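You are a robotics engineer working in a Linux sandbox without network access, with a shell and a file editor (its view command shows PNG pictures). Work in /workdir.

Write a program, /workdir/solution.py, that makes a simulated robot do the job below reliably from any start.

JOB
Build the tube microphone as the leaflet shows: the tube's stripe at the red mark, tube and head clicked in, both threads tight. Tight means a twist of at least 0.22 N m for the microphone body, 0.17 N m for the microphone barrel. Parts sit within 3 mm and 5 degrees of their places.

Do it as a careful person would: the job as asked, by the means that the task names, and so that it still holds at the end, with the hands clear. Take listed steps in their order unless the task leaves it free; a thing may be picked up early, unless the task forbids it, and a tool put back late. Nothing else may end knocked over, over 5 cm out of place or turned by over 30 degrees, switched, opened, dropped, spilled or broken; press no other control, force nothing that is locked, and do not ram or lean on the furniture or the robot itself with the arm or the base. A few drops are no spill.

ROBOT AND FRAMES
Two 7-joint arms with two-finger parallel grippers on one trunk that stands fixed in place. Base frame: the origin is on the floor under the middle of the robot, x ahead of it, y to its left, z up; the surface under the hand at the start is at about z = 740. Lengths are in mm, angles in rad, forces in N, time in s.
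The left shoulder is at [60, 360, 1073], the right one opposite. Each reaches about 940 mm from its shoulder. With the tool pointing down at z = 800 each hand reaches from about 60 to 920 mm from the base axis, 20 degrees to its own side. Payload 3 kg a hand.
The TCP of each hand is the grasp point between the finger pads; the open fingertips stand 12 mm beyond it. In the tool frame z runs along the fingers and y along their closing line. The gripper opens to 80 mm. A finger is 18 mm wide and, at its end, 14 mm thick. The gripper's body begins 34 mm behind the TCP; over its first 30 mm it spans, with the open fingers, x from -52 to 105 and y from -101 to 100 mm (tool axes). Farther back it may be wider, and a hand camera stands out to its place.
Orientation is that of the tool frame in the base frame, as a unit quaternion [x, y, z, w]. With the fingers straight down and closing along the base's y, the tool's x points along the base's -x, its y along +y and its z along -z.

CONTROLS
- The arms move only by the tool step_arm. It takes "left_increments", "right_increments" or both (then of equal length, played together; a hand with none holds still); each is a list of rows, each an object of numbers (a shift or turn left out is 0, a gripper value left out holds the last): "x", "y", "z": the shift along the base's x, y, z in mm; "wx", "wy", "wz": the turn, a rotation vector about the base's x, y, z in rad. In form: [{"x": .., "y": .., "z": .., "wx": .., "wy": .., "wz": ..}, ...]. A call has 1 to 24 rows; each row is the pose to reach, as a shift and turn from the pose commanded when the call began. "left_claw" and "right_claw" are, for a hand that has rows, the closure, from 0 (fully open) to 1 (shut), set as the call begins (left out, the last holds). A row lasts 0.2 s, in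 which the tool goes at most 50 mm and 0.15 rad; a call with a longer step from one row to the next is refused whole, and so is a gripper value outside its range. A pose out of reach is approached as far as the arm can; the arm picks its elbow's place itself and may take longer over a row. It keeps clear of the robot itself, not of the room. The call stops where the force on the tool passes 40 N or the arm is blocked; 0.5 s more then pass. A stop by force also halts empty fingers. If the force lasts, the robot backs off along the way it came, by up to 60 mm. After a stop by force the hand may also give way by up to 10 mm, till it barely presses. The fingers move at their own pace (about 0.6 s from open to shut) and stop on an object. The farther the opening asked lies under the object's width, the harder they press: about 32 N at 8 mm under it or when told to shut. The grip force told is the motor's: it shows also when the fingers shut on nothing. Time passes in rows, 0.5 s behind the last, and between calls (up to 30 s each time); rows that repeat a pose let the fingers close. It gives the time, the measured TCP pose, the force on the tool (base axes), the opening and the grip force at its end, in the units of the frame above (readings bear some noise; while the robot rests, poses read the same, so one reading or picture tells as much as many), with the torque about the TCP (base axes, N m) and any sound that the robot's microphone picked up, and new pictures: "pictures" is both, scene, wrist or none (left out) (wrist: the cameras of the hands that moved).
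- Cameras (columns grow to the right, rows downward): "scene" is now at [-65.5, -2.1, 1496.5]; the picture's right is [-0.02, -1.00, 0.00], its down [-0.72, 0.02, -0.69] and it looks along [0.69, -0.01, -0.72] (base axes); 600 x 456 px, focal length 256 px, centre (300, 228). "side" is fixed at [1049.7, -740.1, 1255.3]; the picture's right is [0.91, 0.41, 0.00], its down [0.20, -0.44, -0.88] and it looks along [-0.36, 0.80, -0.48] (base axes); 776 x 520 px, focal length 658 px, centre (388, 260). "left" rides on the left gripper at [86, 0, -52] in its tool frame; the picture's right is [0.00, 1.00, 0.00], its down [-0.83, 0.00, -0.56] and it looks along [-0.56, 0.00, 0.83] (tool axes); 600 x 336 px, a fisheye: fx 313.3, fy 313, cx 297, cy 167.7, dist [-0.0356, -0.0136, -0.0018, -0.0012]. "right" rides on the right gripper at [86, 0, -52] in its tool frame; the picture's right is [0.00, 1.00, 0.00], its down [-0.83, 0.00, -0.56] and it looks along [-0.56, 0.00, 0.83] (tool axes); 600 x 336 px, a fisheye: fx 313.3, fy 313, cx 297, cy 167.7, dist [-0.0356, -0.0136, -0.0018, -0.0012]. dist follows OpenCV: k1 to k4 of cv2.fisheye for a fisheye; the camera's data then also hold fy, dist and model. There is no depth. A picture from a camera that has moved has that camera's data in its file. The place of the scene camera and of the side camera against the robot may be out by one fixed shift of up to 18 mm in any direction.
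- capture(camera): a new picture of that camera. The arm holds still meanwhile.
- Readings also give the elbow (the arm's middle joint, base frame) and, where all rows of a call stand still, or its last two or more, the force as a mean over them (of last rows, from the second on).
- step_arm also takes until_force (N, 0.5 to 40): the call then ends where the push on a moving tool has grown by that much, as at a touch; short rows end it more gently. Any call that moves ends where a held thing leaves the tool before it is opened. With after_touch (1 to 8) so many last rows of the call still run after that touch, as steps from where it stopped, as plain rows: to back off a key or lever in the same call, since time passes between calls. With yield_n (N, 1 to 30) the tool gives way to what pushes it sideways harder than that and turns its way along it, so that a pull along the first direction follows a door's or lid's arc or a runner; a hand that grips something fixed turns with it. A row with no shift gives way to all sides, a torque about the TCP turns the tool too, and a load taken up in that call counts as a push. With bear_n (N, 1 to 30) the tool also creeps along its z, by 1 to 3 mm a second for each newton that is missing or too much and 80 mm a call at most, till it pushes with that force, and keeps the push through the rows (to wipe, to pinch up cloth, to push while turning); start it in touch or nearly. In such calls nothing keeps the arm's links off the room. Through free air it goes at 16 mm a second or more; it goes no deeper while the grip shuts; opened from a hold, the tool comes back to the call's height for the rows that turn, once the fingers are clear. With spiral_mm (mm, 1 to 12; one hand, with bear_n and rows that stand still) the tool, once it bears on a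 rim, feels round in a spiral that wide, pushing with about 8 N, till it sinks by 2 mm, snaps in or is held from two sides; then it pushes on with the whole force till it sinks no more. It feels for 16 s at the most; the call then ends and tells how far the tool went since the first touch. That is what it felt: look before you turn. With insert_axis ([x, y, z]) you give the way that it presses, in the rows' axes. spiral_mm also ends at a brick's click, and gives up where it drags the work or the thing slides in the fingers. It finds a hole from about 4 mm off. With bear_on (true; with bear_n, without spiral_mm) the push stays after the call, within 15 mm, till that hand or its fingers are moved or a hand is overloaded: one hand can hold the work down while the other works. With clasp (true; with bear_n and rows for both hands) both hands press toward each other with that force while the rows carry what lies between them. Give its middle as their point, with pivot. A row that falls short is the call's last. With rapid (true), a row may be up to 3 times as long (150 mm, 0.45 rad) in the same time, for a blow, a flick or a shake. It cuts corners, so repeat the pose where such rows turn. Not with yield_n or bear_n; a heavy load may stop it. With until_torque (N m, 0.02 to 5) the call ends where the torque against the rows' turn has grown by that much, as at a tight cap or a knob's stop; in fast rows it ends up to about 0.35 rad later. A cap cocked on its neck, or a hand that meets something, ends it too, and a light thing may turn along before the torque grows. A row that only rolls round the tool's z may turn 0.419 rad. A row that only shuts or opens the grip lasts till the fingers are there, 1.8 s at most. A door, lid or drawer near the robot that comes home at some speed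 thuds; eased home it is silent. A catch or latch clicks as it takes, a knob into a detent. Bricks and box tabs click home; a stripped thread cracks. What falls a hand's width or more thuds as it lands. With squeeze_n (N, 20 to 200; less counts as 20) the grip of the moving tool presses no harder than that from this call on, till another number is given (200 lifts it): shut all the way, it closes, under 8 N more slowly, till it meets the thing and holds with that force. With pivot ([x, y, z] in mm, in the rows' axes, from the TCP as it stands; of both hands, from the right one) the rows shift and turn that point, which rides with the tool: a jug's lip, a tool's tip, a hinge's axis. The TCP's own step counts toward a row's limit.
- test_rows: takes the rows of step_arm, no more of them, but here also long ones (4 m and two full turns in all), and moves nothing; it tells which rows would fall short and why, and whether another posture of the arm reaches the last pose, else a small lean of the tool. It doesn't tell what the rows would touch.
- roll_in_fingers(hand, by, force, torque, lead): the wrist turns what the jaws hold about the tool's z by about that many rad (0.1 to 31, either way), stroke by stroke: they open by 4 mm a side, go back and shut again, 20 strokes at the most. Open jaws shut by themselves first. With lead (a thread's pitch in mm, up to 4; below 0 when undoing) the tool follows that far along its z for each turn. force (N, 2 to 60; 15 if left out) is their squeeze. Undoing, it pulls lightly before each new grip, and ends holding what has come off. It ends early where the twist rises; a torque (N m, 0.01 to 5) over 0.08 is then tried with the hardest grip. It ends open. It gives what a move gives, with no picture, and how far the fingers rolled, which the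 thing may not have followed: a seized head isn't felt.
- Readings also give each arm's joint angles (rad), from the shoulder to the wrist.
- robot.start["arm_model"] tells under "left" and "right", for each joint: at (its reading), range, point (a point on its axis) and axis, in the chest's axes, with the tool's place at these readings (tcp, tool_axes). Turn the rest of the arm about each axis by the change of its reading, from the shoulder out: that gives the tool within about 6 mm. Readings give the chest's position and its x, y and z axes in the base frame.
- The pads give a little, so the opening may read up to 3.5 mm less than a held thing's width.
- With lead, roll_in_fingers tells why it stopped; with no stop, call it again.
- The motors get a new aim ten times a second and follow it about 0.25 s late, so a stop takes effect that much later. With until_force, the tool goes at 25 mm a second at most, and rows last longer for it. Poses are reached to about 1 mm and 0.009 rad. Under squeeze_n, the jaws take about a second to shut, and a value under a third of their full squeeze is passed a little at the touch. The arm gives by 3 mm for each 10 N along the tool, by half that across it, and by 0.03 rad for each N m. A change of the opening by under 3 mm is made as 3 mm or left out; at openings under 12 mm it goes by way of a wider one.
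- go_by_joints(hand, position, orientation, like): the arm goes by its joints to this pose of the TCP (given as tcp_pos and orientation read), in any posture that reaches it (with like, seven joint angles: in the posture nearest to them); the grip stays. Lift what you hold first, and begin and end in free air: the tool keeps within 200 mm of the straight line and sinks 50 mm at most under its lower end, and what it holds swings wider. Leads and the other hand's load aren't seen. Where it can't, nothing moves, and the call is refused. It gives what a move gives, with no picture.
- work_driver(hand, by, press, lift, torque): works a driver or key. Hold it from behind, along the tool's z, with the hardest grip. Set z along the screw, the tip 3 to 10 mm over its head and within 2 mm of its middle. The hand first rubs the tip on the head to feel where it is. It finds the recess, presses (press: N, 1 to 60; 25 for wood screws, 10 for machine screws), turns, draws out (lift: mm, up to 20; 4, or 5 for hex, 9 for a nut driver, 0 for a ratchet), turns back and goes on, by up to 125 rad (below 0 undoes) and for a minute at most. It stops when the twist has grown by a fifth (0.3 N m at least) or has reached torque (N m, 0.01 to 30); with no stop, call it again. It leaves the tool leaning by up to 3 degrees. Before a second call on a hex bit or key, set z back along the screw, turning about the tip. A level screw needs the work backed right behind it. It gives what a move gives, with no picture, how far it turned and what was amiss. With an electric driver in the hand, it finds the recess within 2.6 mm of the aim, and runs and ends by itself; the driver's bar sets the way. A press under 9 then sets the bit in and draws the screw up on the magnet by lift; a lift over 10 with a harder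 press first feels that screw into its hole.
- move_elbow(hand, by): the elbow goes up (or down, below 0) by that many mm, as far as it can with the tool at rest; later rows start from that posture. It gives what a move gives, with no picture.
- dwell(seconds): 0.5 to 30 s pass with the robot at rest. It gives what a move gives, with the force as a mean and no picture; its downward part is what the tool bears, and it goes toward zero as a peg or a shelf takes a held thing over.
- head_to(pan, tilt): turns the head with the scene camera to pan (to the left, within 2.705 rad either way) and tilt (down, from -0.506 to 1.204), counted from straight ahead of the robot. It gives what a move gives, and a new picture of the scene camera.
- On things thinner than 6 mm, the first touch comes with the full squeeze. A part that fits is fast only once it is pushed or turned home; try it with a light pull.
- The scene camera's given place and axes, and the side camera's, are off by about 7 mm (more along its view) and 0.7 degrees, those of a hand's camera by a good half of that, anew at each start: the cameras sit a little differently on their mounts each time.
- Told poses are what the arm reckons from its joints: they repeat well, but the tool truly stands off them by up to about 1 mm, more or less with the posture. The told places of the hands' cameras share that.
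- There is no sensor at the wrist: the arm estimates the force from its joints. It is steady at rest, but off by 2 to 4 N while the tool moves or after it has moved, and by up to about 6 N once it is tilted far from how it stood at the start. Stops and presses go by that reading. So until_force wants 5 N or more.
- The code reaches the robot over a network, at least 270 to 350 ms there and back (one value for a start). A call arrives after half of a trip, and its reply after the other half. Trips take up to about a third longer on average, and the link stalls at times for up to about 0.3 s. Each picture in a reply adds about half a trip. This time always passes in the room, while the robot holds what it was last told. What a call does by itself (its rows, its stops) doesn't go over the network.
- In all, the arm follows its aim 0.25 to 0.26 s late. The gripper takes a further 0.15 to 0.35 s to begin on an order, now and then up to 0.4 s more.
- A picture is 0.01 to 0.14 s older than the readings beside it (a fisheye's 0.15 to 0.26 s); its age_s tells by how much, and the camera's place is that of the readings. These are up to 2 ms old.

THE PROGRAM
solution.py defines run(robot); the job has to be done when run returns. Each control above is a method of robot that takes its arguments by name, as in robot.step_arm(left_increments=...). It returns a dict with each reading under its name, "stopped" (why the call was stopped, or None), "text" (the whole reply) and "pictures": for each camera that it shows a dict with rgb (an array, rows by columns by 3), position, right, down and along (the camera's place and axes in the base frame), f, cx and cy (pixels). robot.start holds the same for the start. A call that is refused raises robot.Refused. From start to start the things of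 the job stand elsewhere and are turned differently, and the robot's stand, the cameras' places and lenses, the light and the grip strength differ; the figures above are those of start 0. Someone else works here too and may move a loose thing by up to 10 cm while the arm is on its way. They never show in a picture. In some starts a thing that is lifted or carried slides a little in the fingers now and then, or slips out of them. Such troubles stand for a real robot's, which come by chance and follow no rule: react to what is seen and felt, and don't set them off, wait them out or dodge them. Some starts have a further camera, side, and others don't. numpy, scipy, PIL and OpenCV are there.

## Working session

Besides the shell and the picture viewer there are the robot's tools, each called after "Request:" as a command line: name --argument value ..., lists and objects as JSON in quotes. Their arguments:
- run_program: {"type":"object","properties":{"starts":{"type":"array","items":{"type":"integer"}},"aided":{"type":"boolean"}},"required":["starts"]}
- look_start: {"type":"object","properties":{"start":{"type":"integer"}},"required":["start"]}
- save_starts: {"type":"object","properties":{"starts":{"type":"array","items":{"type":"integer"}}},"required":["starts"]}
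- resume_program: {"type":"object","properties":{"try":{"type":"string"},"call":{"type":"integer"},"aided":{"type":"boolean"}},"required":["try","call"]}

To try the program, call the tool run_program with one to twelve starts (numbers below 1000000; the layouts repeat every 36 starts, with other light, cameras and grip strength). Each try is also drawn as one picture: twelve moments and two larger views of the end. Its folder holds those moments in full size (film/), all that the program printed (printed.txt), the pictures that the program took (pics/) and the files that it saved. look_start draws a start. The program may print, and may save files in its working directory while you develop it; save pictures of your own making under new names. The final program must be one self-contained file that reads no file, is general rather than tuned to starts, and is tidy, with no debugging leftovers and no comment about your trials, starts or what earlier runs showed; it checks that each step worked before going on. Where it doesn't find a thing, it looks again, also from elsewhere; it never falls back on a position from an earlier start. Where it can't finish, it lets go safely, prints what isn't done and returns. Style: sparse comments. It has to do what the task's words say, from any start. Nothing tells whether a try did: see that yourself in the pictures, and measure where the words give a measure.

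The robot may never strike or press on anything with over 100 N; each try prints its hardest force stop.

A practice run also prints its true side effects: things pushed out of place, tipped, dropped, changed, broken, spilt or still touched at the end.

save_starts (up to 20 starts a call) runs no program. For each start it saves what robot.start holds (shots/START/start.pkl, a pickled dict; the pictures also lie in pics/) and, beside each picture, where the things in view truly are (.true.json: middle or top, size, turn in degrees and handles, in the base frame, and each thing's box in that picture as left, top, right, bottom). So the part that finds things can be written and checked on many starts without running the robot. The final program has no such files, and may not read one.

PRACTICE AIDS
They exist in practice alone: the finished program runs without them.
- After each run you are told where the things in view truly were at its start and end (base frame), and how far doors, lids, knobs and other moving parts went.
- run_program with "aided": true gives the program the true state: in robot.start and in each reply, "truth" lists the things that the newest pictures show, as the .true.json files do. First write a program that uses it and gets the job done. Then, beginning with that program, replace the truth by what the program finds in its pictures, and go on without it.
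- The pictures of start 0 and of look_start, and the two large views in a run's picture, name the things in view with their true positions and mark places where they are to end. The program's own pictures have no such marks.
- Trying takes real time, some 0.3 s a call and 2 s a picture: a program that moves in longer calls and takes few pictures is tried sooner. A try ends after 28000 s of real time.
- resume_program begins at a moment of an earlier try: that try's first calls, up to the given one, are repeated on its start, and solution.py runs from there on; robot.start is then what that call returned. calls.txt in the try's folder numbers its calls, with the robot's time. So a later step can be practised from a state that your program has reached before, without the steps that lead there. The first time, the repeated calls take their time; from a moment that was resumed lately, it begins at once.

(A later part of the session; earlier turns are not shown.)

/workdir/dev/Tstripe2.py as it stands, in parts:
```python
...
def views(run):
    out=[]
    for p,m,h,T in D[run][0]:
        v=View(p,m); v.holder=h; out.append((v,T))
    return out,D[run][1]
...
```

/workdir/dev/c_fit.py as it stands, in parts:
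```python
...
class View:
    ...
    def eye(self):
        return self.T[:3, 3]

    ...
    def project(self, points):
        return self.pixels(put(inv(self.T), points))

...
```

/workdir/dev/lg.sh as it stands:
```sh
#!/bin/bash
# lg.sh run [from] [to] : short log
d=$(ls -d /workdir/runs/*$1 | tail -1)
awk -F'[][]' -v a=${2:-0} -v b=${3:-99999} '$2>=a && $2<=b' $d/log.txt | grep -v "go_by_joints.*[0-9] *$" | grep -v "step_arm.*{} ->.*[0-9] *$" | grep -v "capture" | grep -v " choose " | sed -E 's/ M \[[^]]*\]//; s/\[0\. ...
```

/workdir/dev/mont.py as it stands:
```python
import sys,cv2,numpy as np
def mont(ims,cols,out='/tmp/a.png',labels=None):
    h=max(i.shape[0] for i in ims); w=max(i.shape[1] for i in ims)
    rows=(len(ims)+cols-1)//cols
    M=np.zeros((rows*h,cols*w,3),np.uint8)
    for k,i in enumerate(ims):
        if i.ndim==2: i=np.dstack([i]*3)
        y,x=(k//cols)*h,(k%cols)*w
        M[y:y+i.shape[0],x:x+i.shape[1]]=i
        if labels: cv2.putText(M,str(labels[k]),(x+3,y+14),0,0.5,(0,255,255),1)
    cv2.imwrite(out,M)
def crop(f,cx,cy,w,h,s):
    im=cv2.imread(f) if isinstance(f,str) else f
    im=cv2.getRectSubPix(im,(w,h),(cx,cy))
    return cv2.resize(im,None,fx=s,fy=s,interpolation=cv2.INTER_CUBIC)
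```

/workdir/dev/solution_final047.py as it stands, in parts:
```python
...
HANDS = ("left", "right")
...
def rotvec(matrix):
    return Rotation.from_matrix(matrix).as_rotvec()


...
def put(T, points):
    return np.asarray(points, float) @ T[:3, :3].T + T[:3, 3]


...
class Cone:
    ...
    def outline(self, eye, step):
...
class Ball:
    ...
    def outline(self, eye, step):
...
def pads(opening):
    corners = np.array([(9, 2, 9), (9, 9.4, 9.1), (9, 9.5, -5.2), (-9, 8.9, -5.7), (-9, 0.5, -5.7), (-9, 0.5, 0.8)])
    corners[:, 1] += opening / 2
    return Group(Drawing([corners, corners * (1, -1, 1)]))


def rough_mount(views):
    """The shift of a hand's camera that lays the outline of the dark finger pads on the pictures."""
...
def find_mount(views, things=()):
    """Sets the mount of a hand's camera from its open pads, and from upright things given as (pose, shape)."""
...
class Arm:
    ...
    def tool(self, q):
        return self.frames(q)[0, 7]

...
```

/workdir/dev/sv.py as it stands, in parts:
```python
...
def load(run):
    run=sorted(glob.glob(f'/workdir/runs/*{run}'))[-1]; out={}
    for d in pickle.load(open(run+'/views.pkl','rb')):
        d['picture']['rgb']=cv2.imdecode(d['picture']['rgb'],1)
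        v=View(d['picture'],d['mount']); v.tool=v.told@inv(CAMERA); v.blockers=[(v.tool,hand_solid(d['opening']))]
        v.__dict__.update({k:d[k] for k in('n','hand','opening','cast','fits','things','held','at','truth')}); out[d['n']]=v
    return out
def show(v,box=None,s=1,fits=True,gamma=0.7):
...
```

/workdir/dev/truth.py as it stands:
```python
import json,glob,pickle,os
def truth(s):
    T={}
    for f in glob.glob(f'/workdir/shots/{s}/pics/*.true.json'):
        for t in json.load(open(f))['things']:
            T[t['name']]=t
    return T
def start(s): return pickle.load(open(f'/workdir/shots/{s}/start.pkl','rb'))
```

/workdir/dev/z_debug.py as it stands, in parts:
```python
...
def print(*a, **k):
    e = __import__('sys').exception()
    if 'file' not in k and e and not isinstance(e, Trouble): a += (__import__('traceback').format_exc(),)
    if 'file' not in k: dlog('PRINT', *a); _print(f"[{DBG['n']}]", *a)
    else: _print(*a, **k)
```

```bash
cd /workdir/dev; cat > Tmount.py <<'E'
exec(open('/workdir/dev/sv.py').read().split("if __name__")[0])
import sys
for run in sorted(glob.glob('/workdir/runs/055_start*')):
    try: V=pickle.load(open(run+'/views.pkl','rb'))
    except Exception as e: print(run,e); continue
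    out=[]
    for hand in HANDS:
        ms=[d['mount'] for d in V if d['hand']==hand]
        m=ms[-1]
        out.append(f"{hand} {m[:3,3].round(1)} {np.degrees(rotvec(m[:3,:3])).round(2)}")
    print(run[-12:], *out)
E
python3 Tmount.py; W=220 ./lg.sh 055_start339 0 200 | head -150
```

```text
055_start312 left [3.7 3.  1.9] [ 0.11  0.09 -0.7 ] right [ 2.8  4.1 -0.2] [ 0.24  0.24 -0.14]
055_start313 left [  0.9   2.4 -11.3] [-0.34  0.12  0.16] right [ 0.6  1.4 -2.2] [ 0.31  0.23 -0.03]
055_start314 left [1.6 1.2 1.5] [0.01 0.43 0.4 ] right [ 0.3  3.1 -8.1] [ 0.32 -0.07  0.05]
055_start315 left [ 1.8  4.3 -5.2] [ 0.11 -0.1   0.04] right [2.4 1.3 0.4] [-0.03  0.   -0.37]
055_start316 left [-0.   3.5  0.2] [-0.07  0.   -0.69] right [ 2.1 -1.7 -1.6] [-0.03  0.44  0.15]
055_start317 left [ 5.   0.7 -3.9] [ 0.28 -0.13  0.03] right [ 6.1  0.4 -2.2] [ 0.21  0.18 -0.27]
055_start318 left [ 1.5  1.1 -4.4] [ 0.24 -0.05 -0.8 ] right [-2.6  1.4 -0.1] [-0.   -0.25 -0.3 ]
055_start319 left [-0.3 -2.6 -0.8] [-0.07  0.04 -0.2 ] right [ 3.9  0.9 -7.1] [0.01 0.09 0.31]
055_start320 left [-2.4 -1.8  3. ] [-0.26  0.22 -0.03] right [0.6 3.6 0.3] [ 0.18  0.15 -0.01]
055_start321 left [ 3.1  2.6 -3.5] [ 0.12  0.16 -0.09] right [1.8 3.8 4.4] [-0.23  0.04 -0.03]
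055_start322 left [ 1.3 -0.2  0.8] [-0.01 -0.18 -0.09] right [-1.8 -0.   4.5] [-0.14  0.07  0.03]
055_start339 left [-2.3  2.5  0.6] [-0.02 -0.31 -0.03] right [  5.7   1.  -11.7] [-0.26  0.16  0.18]
[24] best leaflet q 0.37 [362.74 29.02 740. ] hd 90 tilt 0
[24] best rack q 0.49 [590.31 318.81 740. ] hd 90 tilt 0
[24] best foot q 0.59 [836.58 239.71 740. ] hd -99 tilt 0
[24] best ring q 0.47 [659.06 170.95 740. ] hd 0 tilt 0
[24] best barrel q 0.51 [620.07 -33.88 764.72] hd -31 tilt 90
[24] best body q 0.42 [ 666.42 -222.94 740. ] hd 0 tilt 0
[24] best tube q 0.43 [521.77 311.35 758.17] hd 177 tilt 96
[24] best head q 0.39 [563.67 431.54 764.77] hd 174 tilt 90
[24] best washer q 0.65 [855.69 -20.65 740. ] hd 0 tilt 0
[30] spot tube True [523.11 311.87 758.19] hd 179 tilt 96
[30] CHECKPOINT foot
[30] foot_course [836.58 239.71 740. ] hd -99 tilt 0 -> [(5, 12, '[700.76 153.46 740. ] hd -16 tilt 0'), (5, 5, '[701.85 81.36 740. ] hd 18 tilt 0')]
[31] t115 step_arm left {'left_claw': 0.68} -> [506.7 312.4 866.4] F [-0.4 1. 1.2] w 26.2 0.0 
[35] fit group <lambda> 0.81 at [835.98 238.9 739.83] moved [ 0.89 -0.47 -0.17] [ 0. 0. -0.04]
[35] sight_work [835.98 238.9 739.83] hd -99 tilt 0 TRUE foot [836.0, 240.0, 762.0] yaw -99.0 tilt 0 z [740.0, 785.0]
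[38] fit group <lambda> 0.76 at [836.01 238.4 740.11] moved [0.49 0.1 0.11] [ 0. 0. -0.]
[38] sight_work [836.01 238.4 740.11] hd -99 tilt 0 TRUE foot [836.0, 240.0, 762.0] yaw -99.0 tilt 0 z [740.0, 785.0]
[42] t133 step_arm left [ 0. 0. -25. 0. 0. 0.] {'until_force': 12} -> [840.3 268.7 772.9] F [-0.3 0.1 0.9] w 26.2 0.0 
[43] t135 step_arm left {'left_claw': 1.0} -> [840.3 268.7 772.7] F [-0.2 0.2 1.2] w 9.6 36.5 
[57] t156 step_arm left {'left_claw': 0.68} -> [669.1 162.3 772.1] F [-1.8 1.3 0.6] w 25.4 0.1 
[59] fit group <lambda> 0.32 at [697.3 156.03 740.01] moved [-3.78 2.83 0.01] [-0. 0. 3.15]
[59] sight_work [697.74 157.91 739.97] hd -8 tilt 0 TRUE foot [696.0, 158.0, 762.0] yaw -8.0 tilt 0 z [740.0, 785.0]
[61] fit group <lambda> 0.78 at [697.96 157.81 739.9 ] moved [ 0.23 -0.06 -0.1 ] [-0. 0. 0.02]
[61] sight_work [697.96 157.81 739.9 ] hd -8 tilt 0 TRUE foot [696.0, 158.0, 762.0] yaw -8.0 tilt 0 z [740.0, 785.0]
[64] fit group <lambda> 0.74 at [697.99 157.78 740.14] moved [ 0.03 -0.03 0.14] [-0. -0. -0.14]
[64] sight_work [697.99 157.78 740.14] hd -8 tilt 0 TRUE foot [696.0, 158.0, 762.0] yaw -8.0 tilt 0 z [740.0, 785.0]
[68] t171 step_arm left [ 0. -0. -25. 0. 0. 0.] {'until_force': 12} -> [668.6 162.5 772.5] F [-1.2 0.8 1.5] w 25.4 0.1 
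[69] t173 step_arm left {'left_claw': 1.0} -> [668.6 162.7 772.7] F [-1.4 1.6 1.6] w 9.6 37.2 
[71] t176 step_arm left {'left_claw': 0.68} -> [668.6 162.7 772.7] F [-1.3 1. 1.5] w 25.7 0.1 
[73] fit group <lambda> 0.76 at [698.13 157.87 739.94] moved [ 0.12 0.11 -0.06] [-0. 0. 0.12]
[73] sight_work [698.13 157.87 739.94] hd -8 tilt 0 TRUE foot [696.0, 158.0, 762.0] yaw -8.0 tilt 0 z [740.0, 785.0]
[73] foot_course [698.13 157.87 739.94] hd -8 tilt 0 -> [(2, 1, '[680.32 160.47 739.94] hd -8 tilt 0'), (5, 6, '[698.63 76.49 739.94] hd 33 tilt 0')]
[74] t185 step_arm left {'left_claw': 0.57} -> [668.3 162.9 835.2] F [0.1 1.1 0.2] w 33.6 0.0 
[76] fit group <lambda> 0.72 at [695.79 157.53 739.99] moved [-2.26 -0.68 -0.01] [ 0. 0. -0.]
[76] sight_work [695.79 157.53 739.99] hd -8 tilt 0 TRUE foot [696.0, 158.0, 762.0] yaw -8.0 tilt 0 z [740.0, 785.0]
[79] fit group <lambda> 0.66 at [695.61 157.12 740.28] moved [-0.12 -0.43 0.28] [ 0. 0. -0.1]
[79] sight_work [695.61 157.12 740.28] hd -8 tilt 0 TRUE foot [696.0, 158.0, 762.0] yaw -8.0 tilt 0 z [740.0, 785.0]
[83] t198 step_arm left [ -0. 0. -25. 0. 0. 0.] {'until_force': 12} -> [747.7 149.9 773.9] F [-1.2 0.1 1.4] w 33.6 0.0 
[84] t200 step_arm left {'left_claw': 0.93} -> [747.4 150. 773.6] F [-1.7 -0.1 1.5] w 18.0 37.1 
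[87] t205 step_arm left {'left_claw': 0.57} -> [731.5 152.4 774.1] F [0.6 0.4 0.8] w 34.1 0.0 
[89] fit group <lambda> 0.77 at [679.69 160.06 740.08] moved [1.83 0.58 0.08] [0. 0. 0.18]
[89] sight_work [679.69 160.06 740.08] hd -8 tilt 0 TRUE foot [680.0, 161.0, 762.0] yaw -8.0 tilt 0 z [740.0, 785.0]
[90] t209 step_arm left {'left_claw': 0.68} -> [729.2 152.1 836.5] F [ 0. 1.2 -0.3] w 25.9 0.0 
[92] fit group <lambda> 0.82 at [681.58 160.44 739.87] moved [ 1.81 0.65 -0.13] [-0. 0. 0.04]
[92] sight_work [681.58 160.44 739.87] hd -8 tilt 0 TRUE foot [680.0, 161.0, 762.0] yaw -8.0 tilt 0 z [740.0, 785.0]
[95] fit group <lambda> 0.76 at [682.26 160.46 740.31] moved [0.68 0.11 0.31] [ 0. -0. -0.05]
[95] sight_work [682.26 160.46 740.31] hd -8 tilt 0 TRUE foot [680.0, 161.0, 762.0] yaw -8.0 tilt 0 z [740.0, 785.0]
[99] t221 step_arm left [ 0. -0. -25. 0. 0. 0.] {'until_force': 12} -> [652.1 165.4 773.1] F [-0.5 1. 1.2] w 25.9 0.1 
[100] t223 step_arm left {'left_claw': 1.0} -> [652.1 165.3 773.2] F [-0.7 0.2 0.8] w 9.6 36.8 
[107] t233 step_arm left [ 9.01 -15.88 0. -0. 0. 0.12] {} -> [672.8 62.3 772. ] F [-1.8 0.5 -0.7] w 9.6 37.4 stopped in row 3 (left hand): the force on the tool passed its limit at 40 N (the readings are from after the s
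[108] t235 step_arm left {'left_claw': 0.68} -> [672.7 63.4 772.2] F [-2.1 1.2 -0.6] w 25.7 0.1 
[109] PRINT Trouble with the foot: stopped in row 3 (left hand): the force on the tool passed its limit at 40 N (the readings are from after the stop); the commanded pose is now the measured one.
[135] best ring q 0.35 [645.78 -32.35 740. ] hd 0 tilt 0
[135] best barrel q 0.54 [605.83 -59.24 765.66] hd -28 tilt 90
[135] foot_course [695.56 75.74 735.89] hd 32 tilt 0 -> []
[135] DONE foot True TRUE foot [695.0, 76.0, 762.0] yaw 32.0 tilt 0 z [740.0, 785.0]
[135] CHECKPOINT washer
[136] t312 step_arm right {'right_claw': 0.26} -> [ 685.5 -335.4 1070. ] F [ 0.8 -0.9 0.5] w 59.0 0.1 
[139] spot washer True [854.08 -20.37 740. ] hd -0 tilt 0
[142] best washer q 0.11 [857.18 -29.33 761.48] hd 146 tilt 90
[142] best washer q 0.13 [851.57 -28.95 761.46] hd -49 tilt 90
[142] spot washer False [854.08 -20.37 740. ] hd -0 tilt 0
[142] PRINT Trouble with the washer: the washer isn't where it was.
[172] best ring q 0.47 [645.03 -33.78 740. ] hd 0 tilt 0
[172] best tube q 0.42 [522.39 311.5 757.62] hd -180 tilt 96
[172] best washer q 0.62 [ 800.39 -101.95 740. ] hd -0 tilt 0
[178] spot tube True [523.06 311.97 757.44] hd 178 tilt 96
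[183] best washer q 0.35 [ 800.3 -102.41 740. ] hd -0 tilt 0
[183] spot washer True [ 800.24 -102.32 740. ] hd -0 tilt 0
[186] best washer q 0.31 [ 800.33 -102.52 740. ] hd -0 tilt 0
[186] spot washer True [ 800.35 -102.51 740. ] hd -0 tilt 0
[190] t431 step_arm right [ -0. -0. -25. 0. 0. 0.] {'until_force': 12} -> [ 801.6 -104.6 757.7] F [ 1.1 -1.1 2.7] w 59.0 0.1 
[191] t433 step_arm right {'right_claw': 0.61} -> [ 801.7 -104.5 758. ] F [ 0.5 -1.3 2.1] w 40.6 35.0 
[195] fit washer check_load 0.69 at [664.24 60.79 800.52] moved [-2.72 0.03 4.48] [-0. 0. 0.]
[195] check_load right washer at [ 1.39 -2.34 17.48] z [-0. -0. -1.] TRUE washer [667.0, 60.0, 811.0] yaw -39.0 tilt 1 z [804.0, 819.0]
[195] fit group <lambda> 0.25 at [691.9 75.29 739.89] moved [-3.33 1.57 -0.11] [ 0. 0. -1.04]
[195] PRINT Trouble with the washer: the foot isn't where it was.
```

```bash
cd /workdir/dev; cat dv.py; cat > Tmount2.py <<'E'
exec(open('/workdir/dev/sv.py').read().split("if __name__")[0])
import sys
run,hand=sys.argv[1:3]
V=load(run)
own=[v for v in V.values() if v.hand==hand]
print([v.n for v in own][:30])
final=own[-1].mount
first=own[:4]
for v in first: v.mount=np.eye(4)
r=rough_mount(first); print('rough',r[:3,3])
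m=find_mount(first); print('pads',m[:3,3].round(2),np.degrees(rotvec(m[:3,:3])).round(2))
print('final',final[:3,3].round(2),np.degrees(rotvec(final[:3,:3])).round(2))
ims=[]
for mount in (r,m,final):
  for v in first[:1]:
    v.mount=mount
    pts,_=pads(v.opening).outline(None,1.5)
    v.fits=[('pads',None,1,v.project(put(v.tool,pts)),'x')]
    ims.append(show(v,(0,100,600,336),2,gamma=0.5))
mont(ims,1)
E
python3 Tmount2.py 055_start339 right
```

```text
import sys,glob,pickle,json,os
sys.path.insert(0,'/workdir/dev')
from mont import *
from truth import truth,start
for _f in sorted(glob.glob('/workdir/dev/[a-y]_*.py')): exec(compile(open(_f).read(),_f,'exec'))
np.set_printoptions(precision=2,suppress=True,linewidth=170)
def draw(v,things,s=3,box=None,gamma=0.6,others=()):
    im=(255*(v.picture['rgb'][...,::-1]/255)**gamma).astype('uint8')
    uvs=[v.project(put(T,visible_outline(v,sh,T,others)[0])) for T,sh in things]
    if box is None: x0,y0,x1,y1=0,0,*v.size
    elif isinstance(box,int):
        c=v.project(things[0][0][:3,3]) if not len(uvs[0]) else (uvs[0].min(0)+uvs[0].max(0))/2
        x0=int(np.clip(c[0]-box/2,0,v.size[0]-box)); y0=int(np.clip(c[1]-box/2,0,v.size[1]-box)); x1,y1=x0+box,y0+box
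    else: x0,y0,x1,y1=box
    im=cv2.resize(im[y0:y1,x0:x1],None,fx=s,fy=s,interpolation=cv2.INTER_CUBIC)
    for uv in uvs:
        for u in uv: cv2.circle(im,tuple(int(k) for k in ((u-(x0,y0)+.5)*s-.5)*16),12,(0,255,255),-1,cv2.LINE_AA,4)
    return im
from scipy.optimize import minimize
d2r=np.radians
def survey_views(start_no):
    f=sorted(glob.glob(f'/workdir/runs/*start{start_no}/survey.pkl'))[-1]
    V={'left':[],'right':[],'scene':[]}
    for h,p,o in pickle.load(open(f,'rb')):
        v=View(p); v.hand=h
        if h!='scene': v.tool=v.told@inv(CAMERA); v.blockers=[(v.tool,hand_solid(o))]; v.opening=o
        V[h].append(v)
    return V
def tpose(t,dyaw=0): return shift(t['centre'][0],t['centre'][1],740)@spin(Z,d2r(t['yaw']+dyaw))
def edge_score(shape,T,views,w=0.6):
    s=[]
    for v in views:
        p,n=visible_outline(v,shape,T)
        if len(p):
            uv=v.project(put(T,p)); s.append(np.sqrt(np.minimum(contrast(sample(v.logs,uv+w*n)-sample(v.logs,uv-w*n)),0.3)))
    return np.concatenate(s).mean() if s else 0
def tune(make,params,items,span=2.0,rounds=2,keys=None):
    """items: [[T,views,freedom]]"""
    params=dict(params)
    for r in range(rounds):
        for k in keys or params:
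            xs=params[k]+np.linspace(-span,span,13)
            sc=np.array([np.mean([edge_score(make(**{**params,k:x}),T,vs) for T,vs,_ in items]) for x in xs])
            i=int(np.clip(sc.argmax(),1,11)); den=sc[i-1]+sc[i+1]-2*sc[i]
            params[k]=round(float(xs[i]+np.clip((sc[i-1]-sc[i+1])/(2*den-1e-12),-1,1)*(xs[1]-xs[0])),2)
        for it in items: it[0]=fit(make(**params),it[0],it[1],it[2])[0]
        span*=0.5
    return params
def triang(obs):
    """obs: [(view,(u,v))]"""
    from scipy.optimize import least_squares
    r=least_squares(lambda p:np.concatenate([v.project(p)-uv for v,uv in obs]),obs[0][0].eye+200*obs[0][0].T[:3,2]); return r.x,abs(r.fun).max()
NAMES={'foot':'microphone foot','washer':'shock washer','ring':'tube damper ring','body':'microphone body','tube':'microphone tube','barrel':'microphone barrel','head':'capsule head','shield':'pop shield','leaflet':'leaflet'}
FLAT=[20,20,1e-3,1e-5,1e-5,1]
def close_views(s):
    f=sorted(glob.glob(f'/workdir/runs/*start{s}/close.pkl'))[-1]; out=[]
    for n,h,p,o,t in pickle.load(open(f,'rb')):
        v=View(p); v.hand=h; v.tool=v.told@inv(CAMERA); v.blockers=[(v.tool,hand_solid(o))]; v.opening=o; v.part={b:a for a,b in NAMES.items()}[n]; v.t=t; out.append(v)
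    return out
def lie(x,y,z,heading,tilt): return shift(x,y,z)@spin(Z,heading)@spin(Y,tilt)
def true_poses(s,V):
    t=full_truth(s); P={}
    for n in('foot','washer','ring','leaflet'):
        if NAMES[n] in t: P[n]=tpose(t[NAMES[n]])
    P['body']=tpose(t[NAMES['body']],-90); P['shield']=tpose(t[NAMES['shield']])@shift(z=2); P['rack']=P['shield']@shift(-62,0,-2)@spin(Z,np.pi)
    for n,mid,dy in(('tube',22,-61),('barrel',52,180),('head',-11,180)):
        k=t[NAMES[n]]; hs=[d2r(k['yaw']+dy)] if k['tilt'] in(90,96) else np.arange(0,6.28,.1)
        c=[lie(*k['centre'],h,d2r(k['tilt']))@shift(z=-mid) for h in hs]
        P[n]=max(c,key=lambda T:edge_score(SHAPES[n],T,V,1.)) if len(c)>1 else c[0]
    return P
def full_truth(s):
    t=dict(truth(s%36))
    if glob.glob(f'/workdir/runs/*start{s}/close.pkl'):
        for k,x in pickle.load(open(sorted(glob.glob(f'/workdir/runs/*start{s}/close.pkl'))[-1],'rb'))[0][4].items(): t.setdefault(k,x)
    return t
[17, 19, 22, 24, 126, 128, 131, 135, 139, 142, 162, 165, 168, 172, 183, 186, 195, 209, 219, 222, 232, 256, 274, 276, 278, 287, 290, 311, 314, 318]
rough [  6.     1.5  -11.25]
pads [  5.75   1.48 -11.78] [-0.01  0.13  0.25]
final [  5.67   0.97 -11.69] [-0.26  0.16  0.18]
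```

View /tmp/a.png

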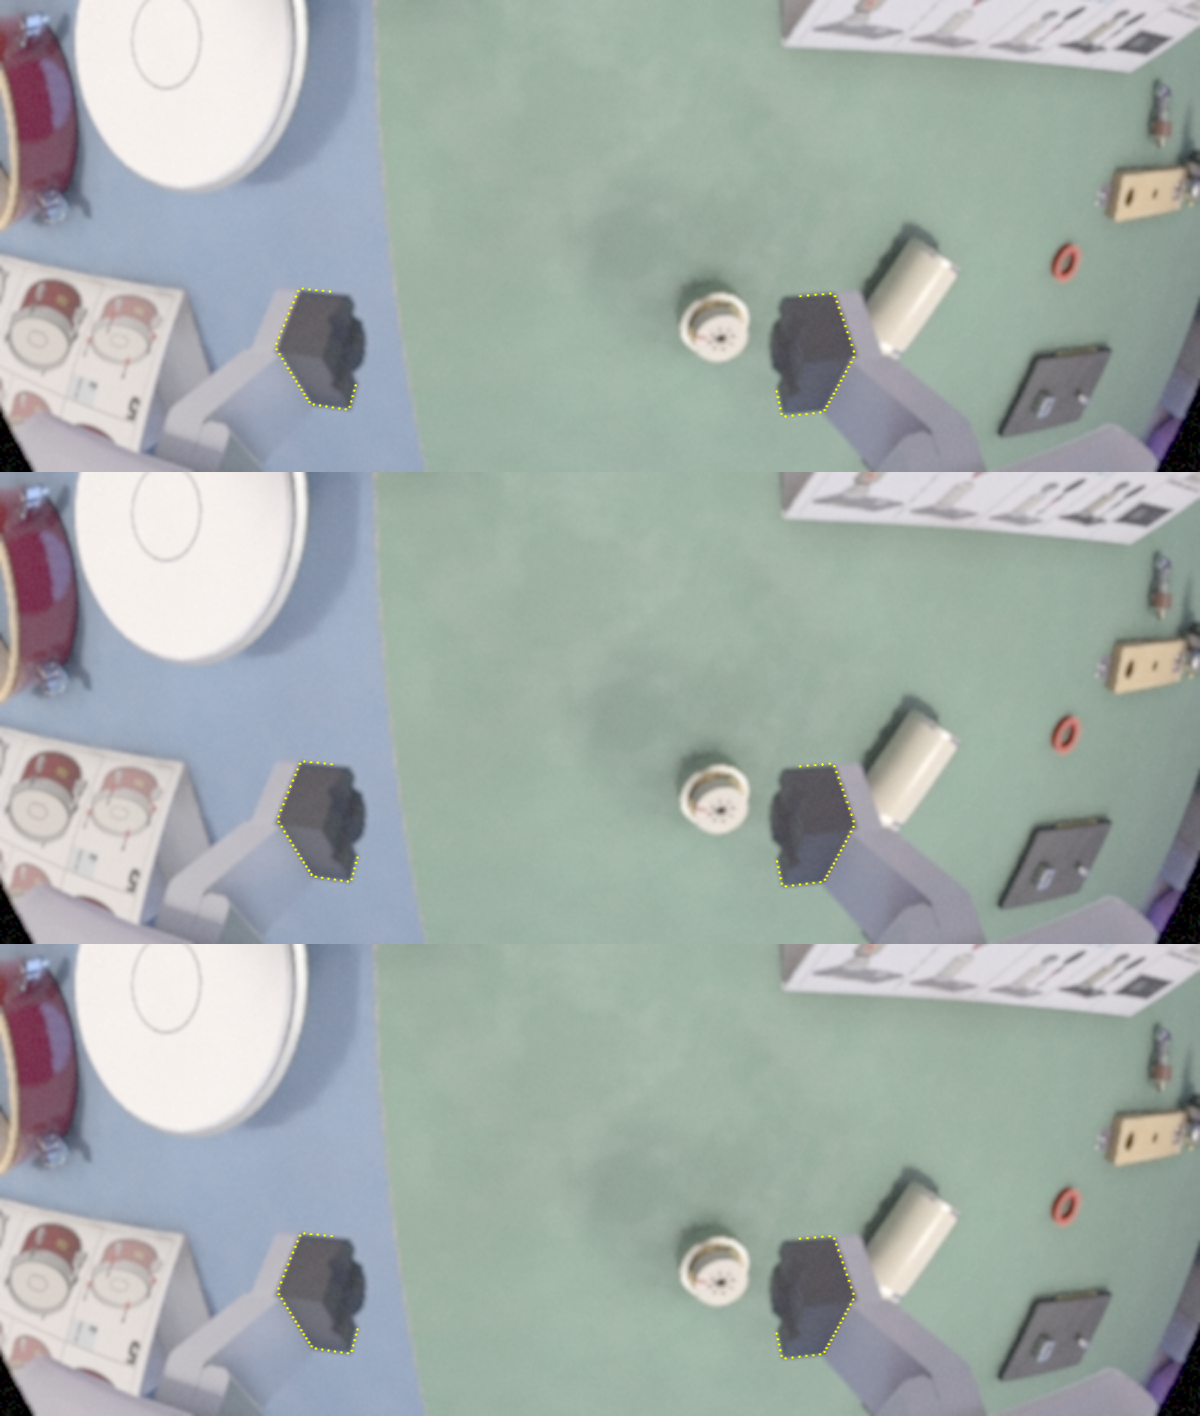

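```bash
cd /workdir/dev; d=$(ls -d /workdir/runs/055_start339); awk -F'[][]' '$2>=178 && $2<=197' $d/log.txt | cut -c1-260; python3 - <<'E'
exec(open('/workdir/dev/sv.py').read().split("if __name__")[0])
V=load('055_start339')
for n,v in V.items():
    if v.hand=='right': print(n,v.tool[:3,3], v.picture.get('age_s'), {k:np.round(v.picture[k],2) for k in('f','fy','cx','cy')})
E
```

```text
[178] t410 capture left  {} -> [507.4 311.7 866.4] F [-0.9 -0.7  1.1] M [ 0.12 -0.1  -0.01] w 25.7 0.0 
[178]    spot tube True [523.06 311.97 757.44] hd 178 tilt 96
[178]    choose washer right w43 cost 0.00
[179] t412 go_by_joints left  {} -> [487.5 311.6 911.8] F [-0.4  0.4 -0.4] M [0.05 0.04 0.02] w 25.7 0.0 
[180] t414 go_by_joints left  {} -> [ 400.5  520.3 1130. ] F [-1.2 -0.1  0. ] M [ 0.1  -0.12  0.06] w 25.7 0.1 
[181] t417 go_by_joints right  {} -> [ 694.2 -390.2 1073.8] F [ 0.4 -3.4  3. ] M [0.4  0.   0.08] w 59.0 0.0 
[182] t419 go_by_joints right  {} -> [ 801.2 -101.   833.3] F [ 2.8 -2.6  0.8] M [0.53 0.11 0.19] w 59.0 0.0 
[183] t419 capture right  {} -> [ 801.2 -101.   833.3] F [ 2.8 -2.6  0.8] M [0.53 0.11 0.19] w 59.0 0.0 
[183]    best washer q 0.35 [ 800.3  -102.41  740.  ] hd -0 tilt 0
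[183]    spot washer True [ 800.24 -102.32  740.  ] hd -0 tilt 0
[184] t423 step_arm right [ 0.13 -3.8   4.28 -0.   -0.   -0.  ] {} -> [ 800.4 -105.7  836.8] F [-0.2 -1.1  0.4] M [ 0.39 -0.11  0.16] w 59.0 0.1  
[185] t424 step_arm right [ -0.  -0. -40.   0.   0.   0.] {} -> [ 800.5 -105.8  797. ] F [ 0.2 -0.1  1.1] M [0.15 0.08 0.09] w 59.0 0.0  
[186] t424 capture right  {} -> [ 800.5 -105.8  797. ] F [ 0.2 -0.1  1.1] M [0.15 0.08 0.09] w 59.0 0.0 
[186]    best washer q 0.31 [ 800.33 -102.52  740.  ] hd -0 tilt 0
[186]    spot washer True [ 800.35 -102.51  740.  ] hd -0 tilt 0
[187] t427 step_arm right [ 1.28  0.78  0.85 -0.    0.   -0.  ] {} -> [ 800.9 -104.6  797.8] F [ 1.  -1.   0.3] M [0.3  0.17 0.11] w 59.0 0.1  
[188] t428 step_arm right [0. 0. 0. 0. 0. 0.] {} -> [ 800.9 -104.7  797.8] F [ 1.  -1.   0.2] M [0.3  0.17 0.11] w 59.0 0.0  
[189] t429 step_arm right [ -0.  -0. -15.   0.   0.   0.] {} -> [ 801.4 -104.4  783.7] F [-0.1 -0.9  0.4] M [0.26 0.13 0.02] w 59.0 0.1  
[190] t431 step_arm right [ -0.  -0. -25.   0.   0.   0.] {'until_force': 12} -> [ 801.6 -104.6  757.7] F [ 1.1 -1.1  2.7] M [0.32 0.23 0.13] w 59.0 0.1  
[191] t433 step_arm right [0. 0. 0. 0. 0. 0.] {'right_claw': 0.61} -> [ 801.7 -104.5  758. ] F [ 0.5 -1.3  2.1] M [0.41 0.06 0.21] w 40.6 35.0  
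[192] t434 step_arm right [ 0.  0. 25.  0.  0.  0.] {} -> [ 801.8 -104.8  783. ] F [ 0.5 -2.2 -1.7] M [0.38 0.05 0.02] w 40.6 35.3  
[193] t436 go_by_joints right  {} -> [811.9 -81.5 836.3] F [ 0.4 -3.1 -1.3] M [0.48 0.   0.04] w 40.6 34.5 
[194] t438 go_by_joints right  {} -> [669.9  59.8 822.6] F [ 3.3 -1.5  0.2] M [0.5  0.3  0.08] w 40.6 34.8 
[195] t438 capture right  {} -> [669.9  59.8 822.6] F [ 3.3 -1.5  0.2] M [0.5  0.3  0.08] w 40.6 34.8 
[195]    fit washer check_load 0.69 at [664.24  60.79 800.52] moved [-2.72  0.03  4.48] [-0.  0.  0.]
[195]    check_load right washer at [ 1.39 -2.34 17.48] z [-0. -0. -1.] TRUE washer [667.0, 60.0, 811.0] yaw -39.0 tilt 1 z [804.0, 819.0]
[195]    fit group <lambda> 0.25 at [691.9   75.29 739.89] moved [-3.33  1.57 -0.11] [ 0.    0.   -1.04]
[195] PRINT Trouble with the washer: the foot isn't where it was.
[196] t443 go_by_joints right  {} -> [ 656.3 -311.4 1053.1] F [ 1.8 -0.7  0.5] M [0.27 0.32 0.08] w 40.3 34.7 
[197] t446 go_by_joints right  {} -> [ 399.7 -519.9 1130. ] F [ 1.1 -0.2 -0.5] M [0.37 0.14 0.04] w 40.3 34.3 
17 [ 492.67 -336.51 1074.7 ] 0.197 {'f': np.float64(313.3), 'fy': np.float64(313.0), 'cx': np.float64(297.0), 'cy': np.float64(167.7)}
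19 [ 492.48  -40.43 1075.02] 0.174 {'f': np.float64(313.3), 'fy': np.float64(313.0), 'cx': np.float64(297.0), 'cy': np.float64(167.7)}
22 [ 684.63  -39.69 1065.04] 0.179 {'f': np.float64(313.3), 'fy': np.float64(313.0), 'cx': np.float64(297.0), 'cy': np.float64(167.7)}
24 [ 684.99 -335.68 1064.71] 0.187 {'f': np.float64(313.3), 'fy': np.float64(313.0), 'cx': np.float64(297.0), 'cy': np.float64(167.7)}
126 [ 491.85 -335.73 1074.85] 0.183 {'f': np.float64(313.3), 'fy': np.float64(313.0), 'cx': np.float64(297.0), 'cy': np.float64(167.7)}
128 [ 491.81  -39.58 1074.42] 0.174 {'f': np.float64(313.3), 'fy': np.float64(313.0), 'cx': np.float64(297.0), 'cy': np.float64(167.7)}
131 [ 684.62  -39.18 1064.3 ] 0.187 {'f': np.float64(313.3), 'fy': np.float64(313.0), 'cx': np.float64(297.0), 'cy': np.float64(167.7)}
135 [ 685.43 -335.41 1064.53] 0.187 {'f': np.float64(313.3), 'fy': np.float64(313.0), 'cx': np.float64(297.0), 'cy': np.float64(167.7)}
139 [821.19 -40.31 820.64] 0.175 {'f': np.float64(313.3), 'fy': np.float64(313.0), 'cx': np.float64(297.0), 'cy': np.float64(167.7)}
142 [836.49 -30.2  790.74] 0.182 {'f': np.float64(313.3), 'fy': np.float64(313.0), 'cx': np.float64(297.0), 'cy': np.float64(167.7)}
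162 [ 491.9  -335.67 1074.65] 0.204 {'f': np.float64(313.3), 'fy': np.float64(313.0), 'cx': np.float64(297.0), 'cy': np.float64(167.7)}
165 [ 491.84  -39.54 1074.62] 0.187 {'f': np.float64(313.3), 'fy': np.float64(313.0), 'cx': np.float64(297.0), 'cy': np.float64(167.7)}
168 [ 684.66  -39.41 1064.33] 0.184 {'f': np.float64(313.3), 'fy': np.float64(313.0), 'cx': np.float64(297.0), 'cy': np.float64(167.7)}
172 [ 685.58 -335.03 1064.01] 0.177 {'f': np.float64(313.3), 'fy': np.float64(313.0), 'cx': np.float64(297.0), 'cy': np.float64(167.7)}
183 [800.11 -98.52 828.72] 0.191 {'f': np.float64(313.3), 'fy': np.float64(313.0), 'cx': np.float64(297.0), 'cy': np.float64(167.7)}
186 [ 799.06 -103.29  792.15] 0.186 {'f': np.float64(313.3), 'fy': np.float64(313.0), 'cx': np.float64(297.0), 'cy': np.float64(167.7)}
195 [667.03  60.33 817.99] 0.175 {'f': np.float64(313.3), 'fy': np.float64(313.0), 'cx': np.float64(297.0), 'cy': np.float64(167.7)}
209 [ 401.5  -516.69 1125.21] 0.189 {'f': np.float64(313.3), 'fy': np.float64(313.0), 'cx': np.float64(297.0), 'cy': np.float64(167.7)}
219 [ 527.04 -298.72  828.18] 0.199 {'f': np.float64(313.3), 'fy': np.float64(313.0), 'cx': np.float64(297.0), 'cy': np.float64(167.7)}
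222 [ 529.13 -303.09  792.71] 0.195 {'f': np.float64(313.3), 'fy': np.float64(313.0), 'cx': np.float64(297.0), 'cy': np.float64(167.7)}
232 [667.44  58.9  818.49] 0.205 {'f': np.float64(313.3), 'fy': np.float64(313.0), 'cx': np.float64(297.0), 'cy': np.float64(167.7)}
256 [670.12  58.9  821.99] 0.175 {'f': np.float64(313.3), 'fy': np.float64(313.0), 'cx': np.float64(297.0), 'cy': np.float64(167.7)}
274 [671.27  57.11 823.06] 0.204 {'f': np.float64(313.3), 'fy': np.float64(313.0), 'cx': np.float64(297.0), 'cy': np.float64(167.7)}
276 [667.13  57.29 813.57] 0.178 {'f': np.float64(313.3), 'fy': np.float64(313.0), 'cx': np.float64(297.0), 'cy': np.float64(167.7)}
278 [665.96  56.89 806.06] 0.192 {'f': np.float64(313.3), 'fy': np.float64(313.0), 'cx': np.float64(297.0), 'cy': np.float64(167.7)}
287 [669.97  58.65 830.96] 0.193 {'f': np.float64(313.3), 'fy': np.float64(313.0), 'cx': np.float64(297.0), 'cy': np.float64(167.7)}
290 [ 667.79 -220.71  835.36] 0.185 {'f': np.float64(313.3), 'fy': np.float64(313.0), 'cx': np.float64(297.0), 'cy': np.float64(167.7)}
311 [ 492.42 -335.47 1074.48] 0.203 {'f': np.float64(313.3), 'fy': np.float64(313.0), 'cx': np.float64(297.0), 'cy': np.float64(167.7)}
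314 [ 492.43  -39.99 1074.33] 0.193 {'f': np.float64(313.3), 'fy': np.float64(313.0), 'cx': np.float64(297.0), 'cy': np.float64(167.7)}
318 [ 685.13  -39.71 1064.24] 0.187 {'f': np.float64(313.3), 'fy': np.float64(313.0), 'cx': np.float64(297.0), 'cy': np.float64(167.7)}
321 [ 685.41 -335.34 1064.6 ] 0.201 {'f': np.float64(313.3), 'fy': np.float64(313.0), 'cx': np.float64(297.0), 'cy': np.float64(167.7)}
333 [ 664.55 -222.74  835.5 ] 0.196 {'f': np.float64(313.3), 'fy': np.float64(313.0), 'cx': np.float64(297.0), 'cy': np.float64(167.7)}
336 [ 664.14 -222.85  800.5 ] 0.198 {'f': np.float64(313.3), 'fy': np.float64(313.0), 'cx': np.float64(297.0), 'cy': np.float64(167.7)}
354 [ 492.25 -335.5  1074.73] 0.181 {'f': np.float64(313.3), 'fy': np.float64(313.0), 'cx': np.float64(297.0), 'cy': np.float64(167.7)}
356 [ 492.01  -39.16 1074.92] 0.197 {'f': np.float64(313.3), 'fy': np.float64(313.0), 'cx': np.float64(297.0), 'cy': np.float64(167.7)}
359 [ 685.3   -39.36 1065.05] 0.192 {'f': np.float64(313.3), 'fy': np.float64(313.0), 'cx': np.float64(297.0), 'cy': np.float64(167.7)}
361 [ 685.47 -334.07 1064.91] 0.198 {'f': np.float64(313.3), 'fy': np.float64(313.0), 'cx': np.float64(297.0), 'cy': np.float64(167.7)}
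372 [ 662.23 -223.79  835.92] 0.183 {'f': np.float64(313.3), 'fy': np.float64(313.0), 'cx': np.float64(297.0), 'cy': np.float64(167.7)}
375 [ 664.65 -224.92  799.2 ] 0.188 {'f': np.float64(313.3), 'fy': np.float64(313.0), 'cx': np.float64(297.0), 'cy': np.float64(167.7)}
397 [ 491.99 -335.51 1074.67] 0.193 {'f': np.float64(313.3), 'fy': np.float64(313.0), 'cx': np.float64(297.0), 'cy': np.float64(167.7)}
400 [ 492.4   -39.56 1075.01] 0.18 {'f': np.float64(313.3), 'fy': np.float64(313.0), 'cx': np.float64(297.0), 'cy': np.float64(167.7)}
403 [ 685.3   -39.92 1064.25] 0.198 {'f': np.float64(313.3), 'fy': np.float64(313.0), 'cx': np.float64(297.0), 'cy': np.float64(167.7)}
406 [ 685.15 -335.48 1064.85] 0.176 {'f': np.float64(313.3), 'fy': np.float64(313.0), 'cx': np.float64(297.0), 'cy': np.float64(167.7)}
430 [ 491.99 -335.27 1074.8 ] 0.183 {'f': np.float64(313.3), 'fy': np.float64(313.0), 'cx': np.float64(297.0), 'cy': np.float64(167.7)}
434 [ 492.72  -39.38 1074.8 ] 0.174 {'f': np.float64(313.3), 'fy': np.float64(313.0), 'cx': np.float64(297.0), 'cy': np.float64(167.7)}
437 [ 684.8   -40.02 1064.5 ] 0.176 {'f': np.float64(313.3), 'fy': np.float64(313.0), 'cx': np.float64(297.0), 'cy': np.float64(167.7)}
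440 [ 685.16 -335.57 1065.24] 0.194 {'f': np.float64(313.3), 'fy': np.float64(313.0), 'cx': np.float64(297.0), 'cy': np.float64(167.7)}
458 [ 663.61 -223.18  835.59] 0.175 {'f': np.float64(313.3), 'fy': np.float64(313.0), 'cx': np.float64(297.0), 'cy': np.float64(167.7)}
461 [ 665.38 -222.31  799.98] 0.189 {'f': np.float64(313.3), 'fy': np.float64(313.0), 'cx': np.float64(297.0), 'cy': np.float64(167.7)}
479 [ 492.4  -334.76 1075.08] 0.183 {'f': np.float64(313.3), 'fy': np.float64(313.0), 'cx': np.float64(297.0), 'cy': np.float64(167.7)}
483 [ 492.14  -39.28 1074.89] 0.201 {'f': np.float64(313.3), 'fy': np.float64(313.0), 'cx': np.float64(297.0), 'cy': np.float64(167.7)}
491 [ 685.69  -39.73 1064.51] 0.179 {'f': np.float64(313.3), 'fy': np.float64(313.0), 'cx': np.float64(297.0), 'cy': np.float64(167.7)}
494 [ 685.5  -335.39 1064.87] 0.192 {'f': np.float64(313.3), 'fy': np.float64(313.0), 'cx': np.float64(297.0), 'cy': np.float64(167.7)}
508 [ 662.18 -223.66  835.38] 0.202 {'f': np.float64(313.3), 'fy': np.float64(313.0), 'cx': np.float64(297.0), 'cy': np.float64(167.7)}
511 [ 664.03 -223.72  800.14] 0.178 {'f': np.float64(313.3), 'fy': np.float64(313.0), 'cx': np.float64(297.0), 'cy': np.float64(167.7)}
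537 [ 492.34 -335.24 1074.89] 0.183 {'f': np.float64(313.3), 'fy': np.float64(313.0), 'cx': np.float64(297.0), 'cy': np.float64(167.7)}
539 [ 492.17  -38.72 1074.21] 0.193 {'f': np.float64(313.3), 'fy': np.float64(313.0), 'cx': np.float64(297.0), 'cy': np.float64(167.7)}
542 [ 685.14  -39.31 1064.43] 0.194 {'f': np.float64(313.3), 'fy': np.float64(313.0), 'cx': np.float64(297.0), 'cy': np.float64(167.7)}
544 [ 685.81 -335.74 1064.99] 0.205 {'f': np.float64(313.3), 'fy': np.float64(313.0), 'cx': np.float64(297.0), 'cy': np.float64(167.7)}
554 [ 667.29 -222.15  836.07] 0.203 {'f': np.float64(313.3), 'fy': np.float64(313.0), 'cx': np.float64(297.0), 'cy': np.float64(167.7)}
576 [ 491.56 -335.58 1075.28] 0.205 {'f': np.float64(313.3), 'fy': np.float64(313.0), 'cx': np.float64(297.0), 'cy': np.float64(167.7)}
579 [ 491.97  -39.78 1075.11] 0.202 {'f': np.float64(313.3), 'fy': np.float64(313.0), 'cx': np.float64(297.0), 'cy': np.float64(167.7)}
582 [ 684.72  -40.09 1065.04] 0.177 {'f': np.float64(313.3), 'fy': np.float64(313.0), 'cx': np.float64(297.0), 'cy': np.float64(167.7)}
585 [ 684.39 -335.83 1064.96] 0.204 {'f': np.float64(313.3), 'fy': np.float64(313.0), 'cx': np.float64(297.0), 'cy': np.float64(167.7)}
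599 [ 663.17 -223.32  835.51] 0.202 {'f': np.float64(313.3), 'fy': np.float64(313.0), 'cx': np.float64(297.0), 'cy': np.float64(167.7)}
602 [ 664.22 -222.24  800.15] 0.193 {'f': np.float64(313.3), 'fy': np.float64(313.0), 'cx': np.float64(297.0), 'cy': np.float64(167.7)}
619 [ 492.18 -336.39 1074.95] 0.201 {'f': np.float64(313.3), 'fy': np.float64(313.0), 'cx': np.float64(297.0), 'cy': np.float64(167.7)}
622 [ 492.06  -40.3  1075.18] 0.191 {'f': np.float64(313.3), 'fy': np.float64(313.0), 'cx': np.float64(297.0), 'cy': np.float64(167.7)}
625 [ 684.78  -39.85 1064.57] 0.202 {'f': np.float64(313.3), 'fy': np.float64(313.0), 'cx': np.float64(297.0), 'cy': np.float64(167.7)}
628 [ 684.84 -335.66 1065.1 ] 0.18 {'f': np.float64(313.3), 'fy': np.float64(313.0), 'cx': np.float64(297.0), 'cy': np.float64(167.7)}
643 [ 664.76 -222.61  834.88] 0.199 {'f': np.float64(313.3), 'fy': np.float64(313.0), 'cx': np.float64(297.0), 'cy': np.float64(167.7)}
646 [ 664.42 -223.48  800.49] 0.192 {'f': np.float64(313.3), 'fy': np.float64(313.0), 'cx': np.float64(297.0), 'cy': np.float64(167.7)}
```

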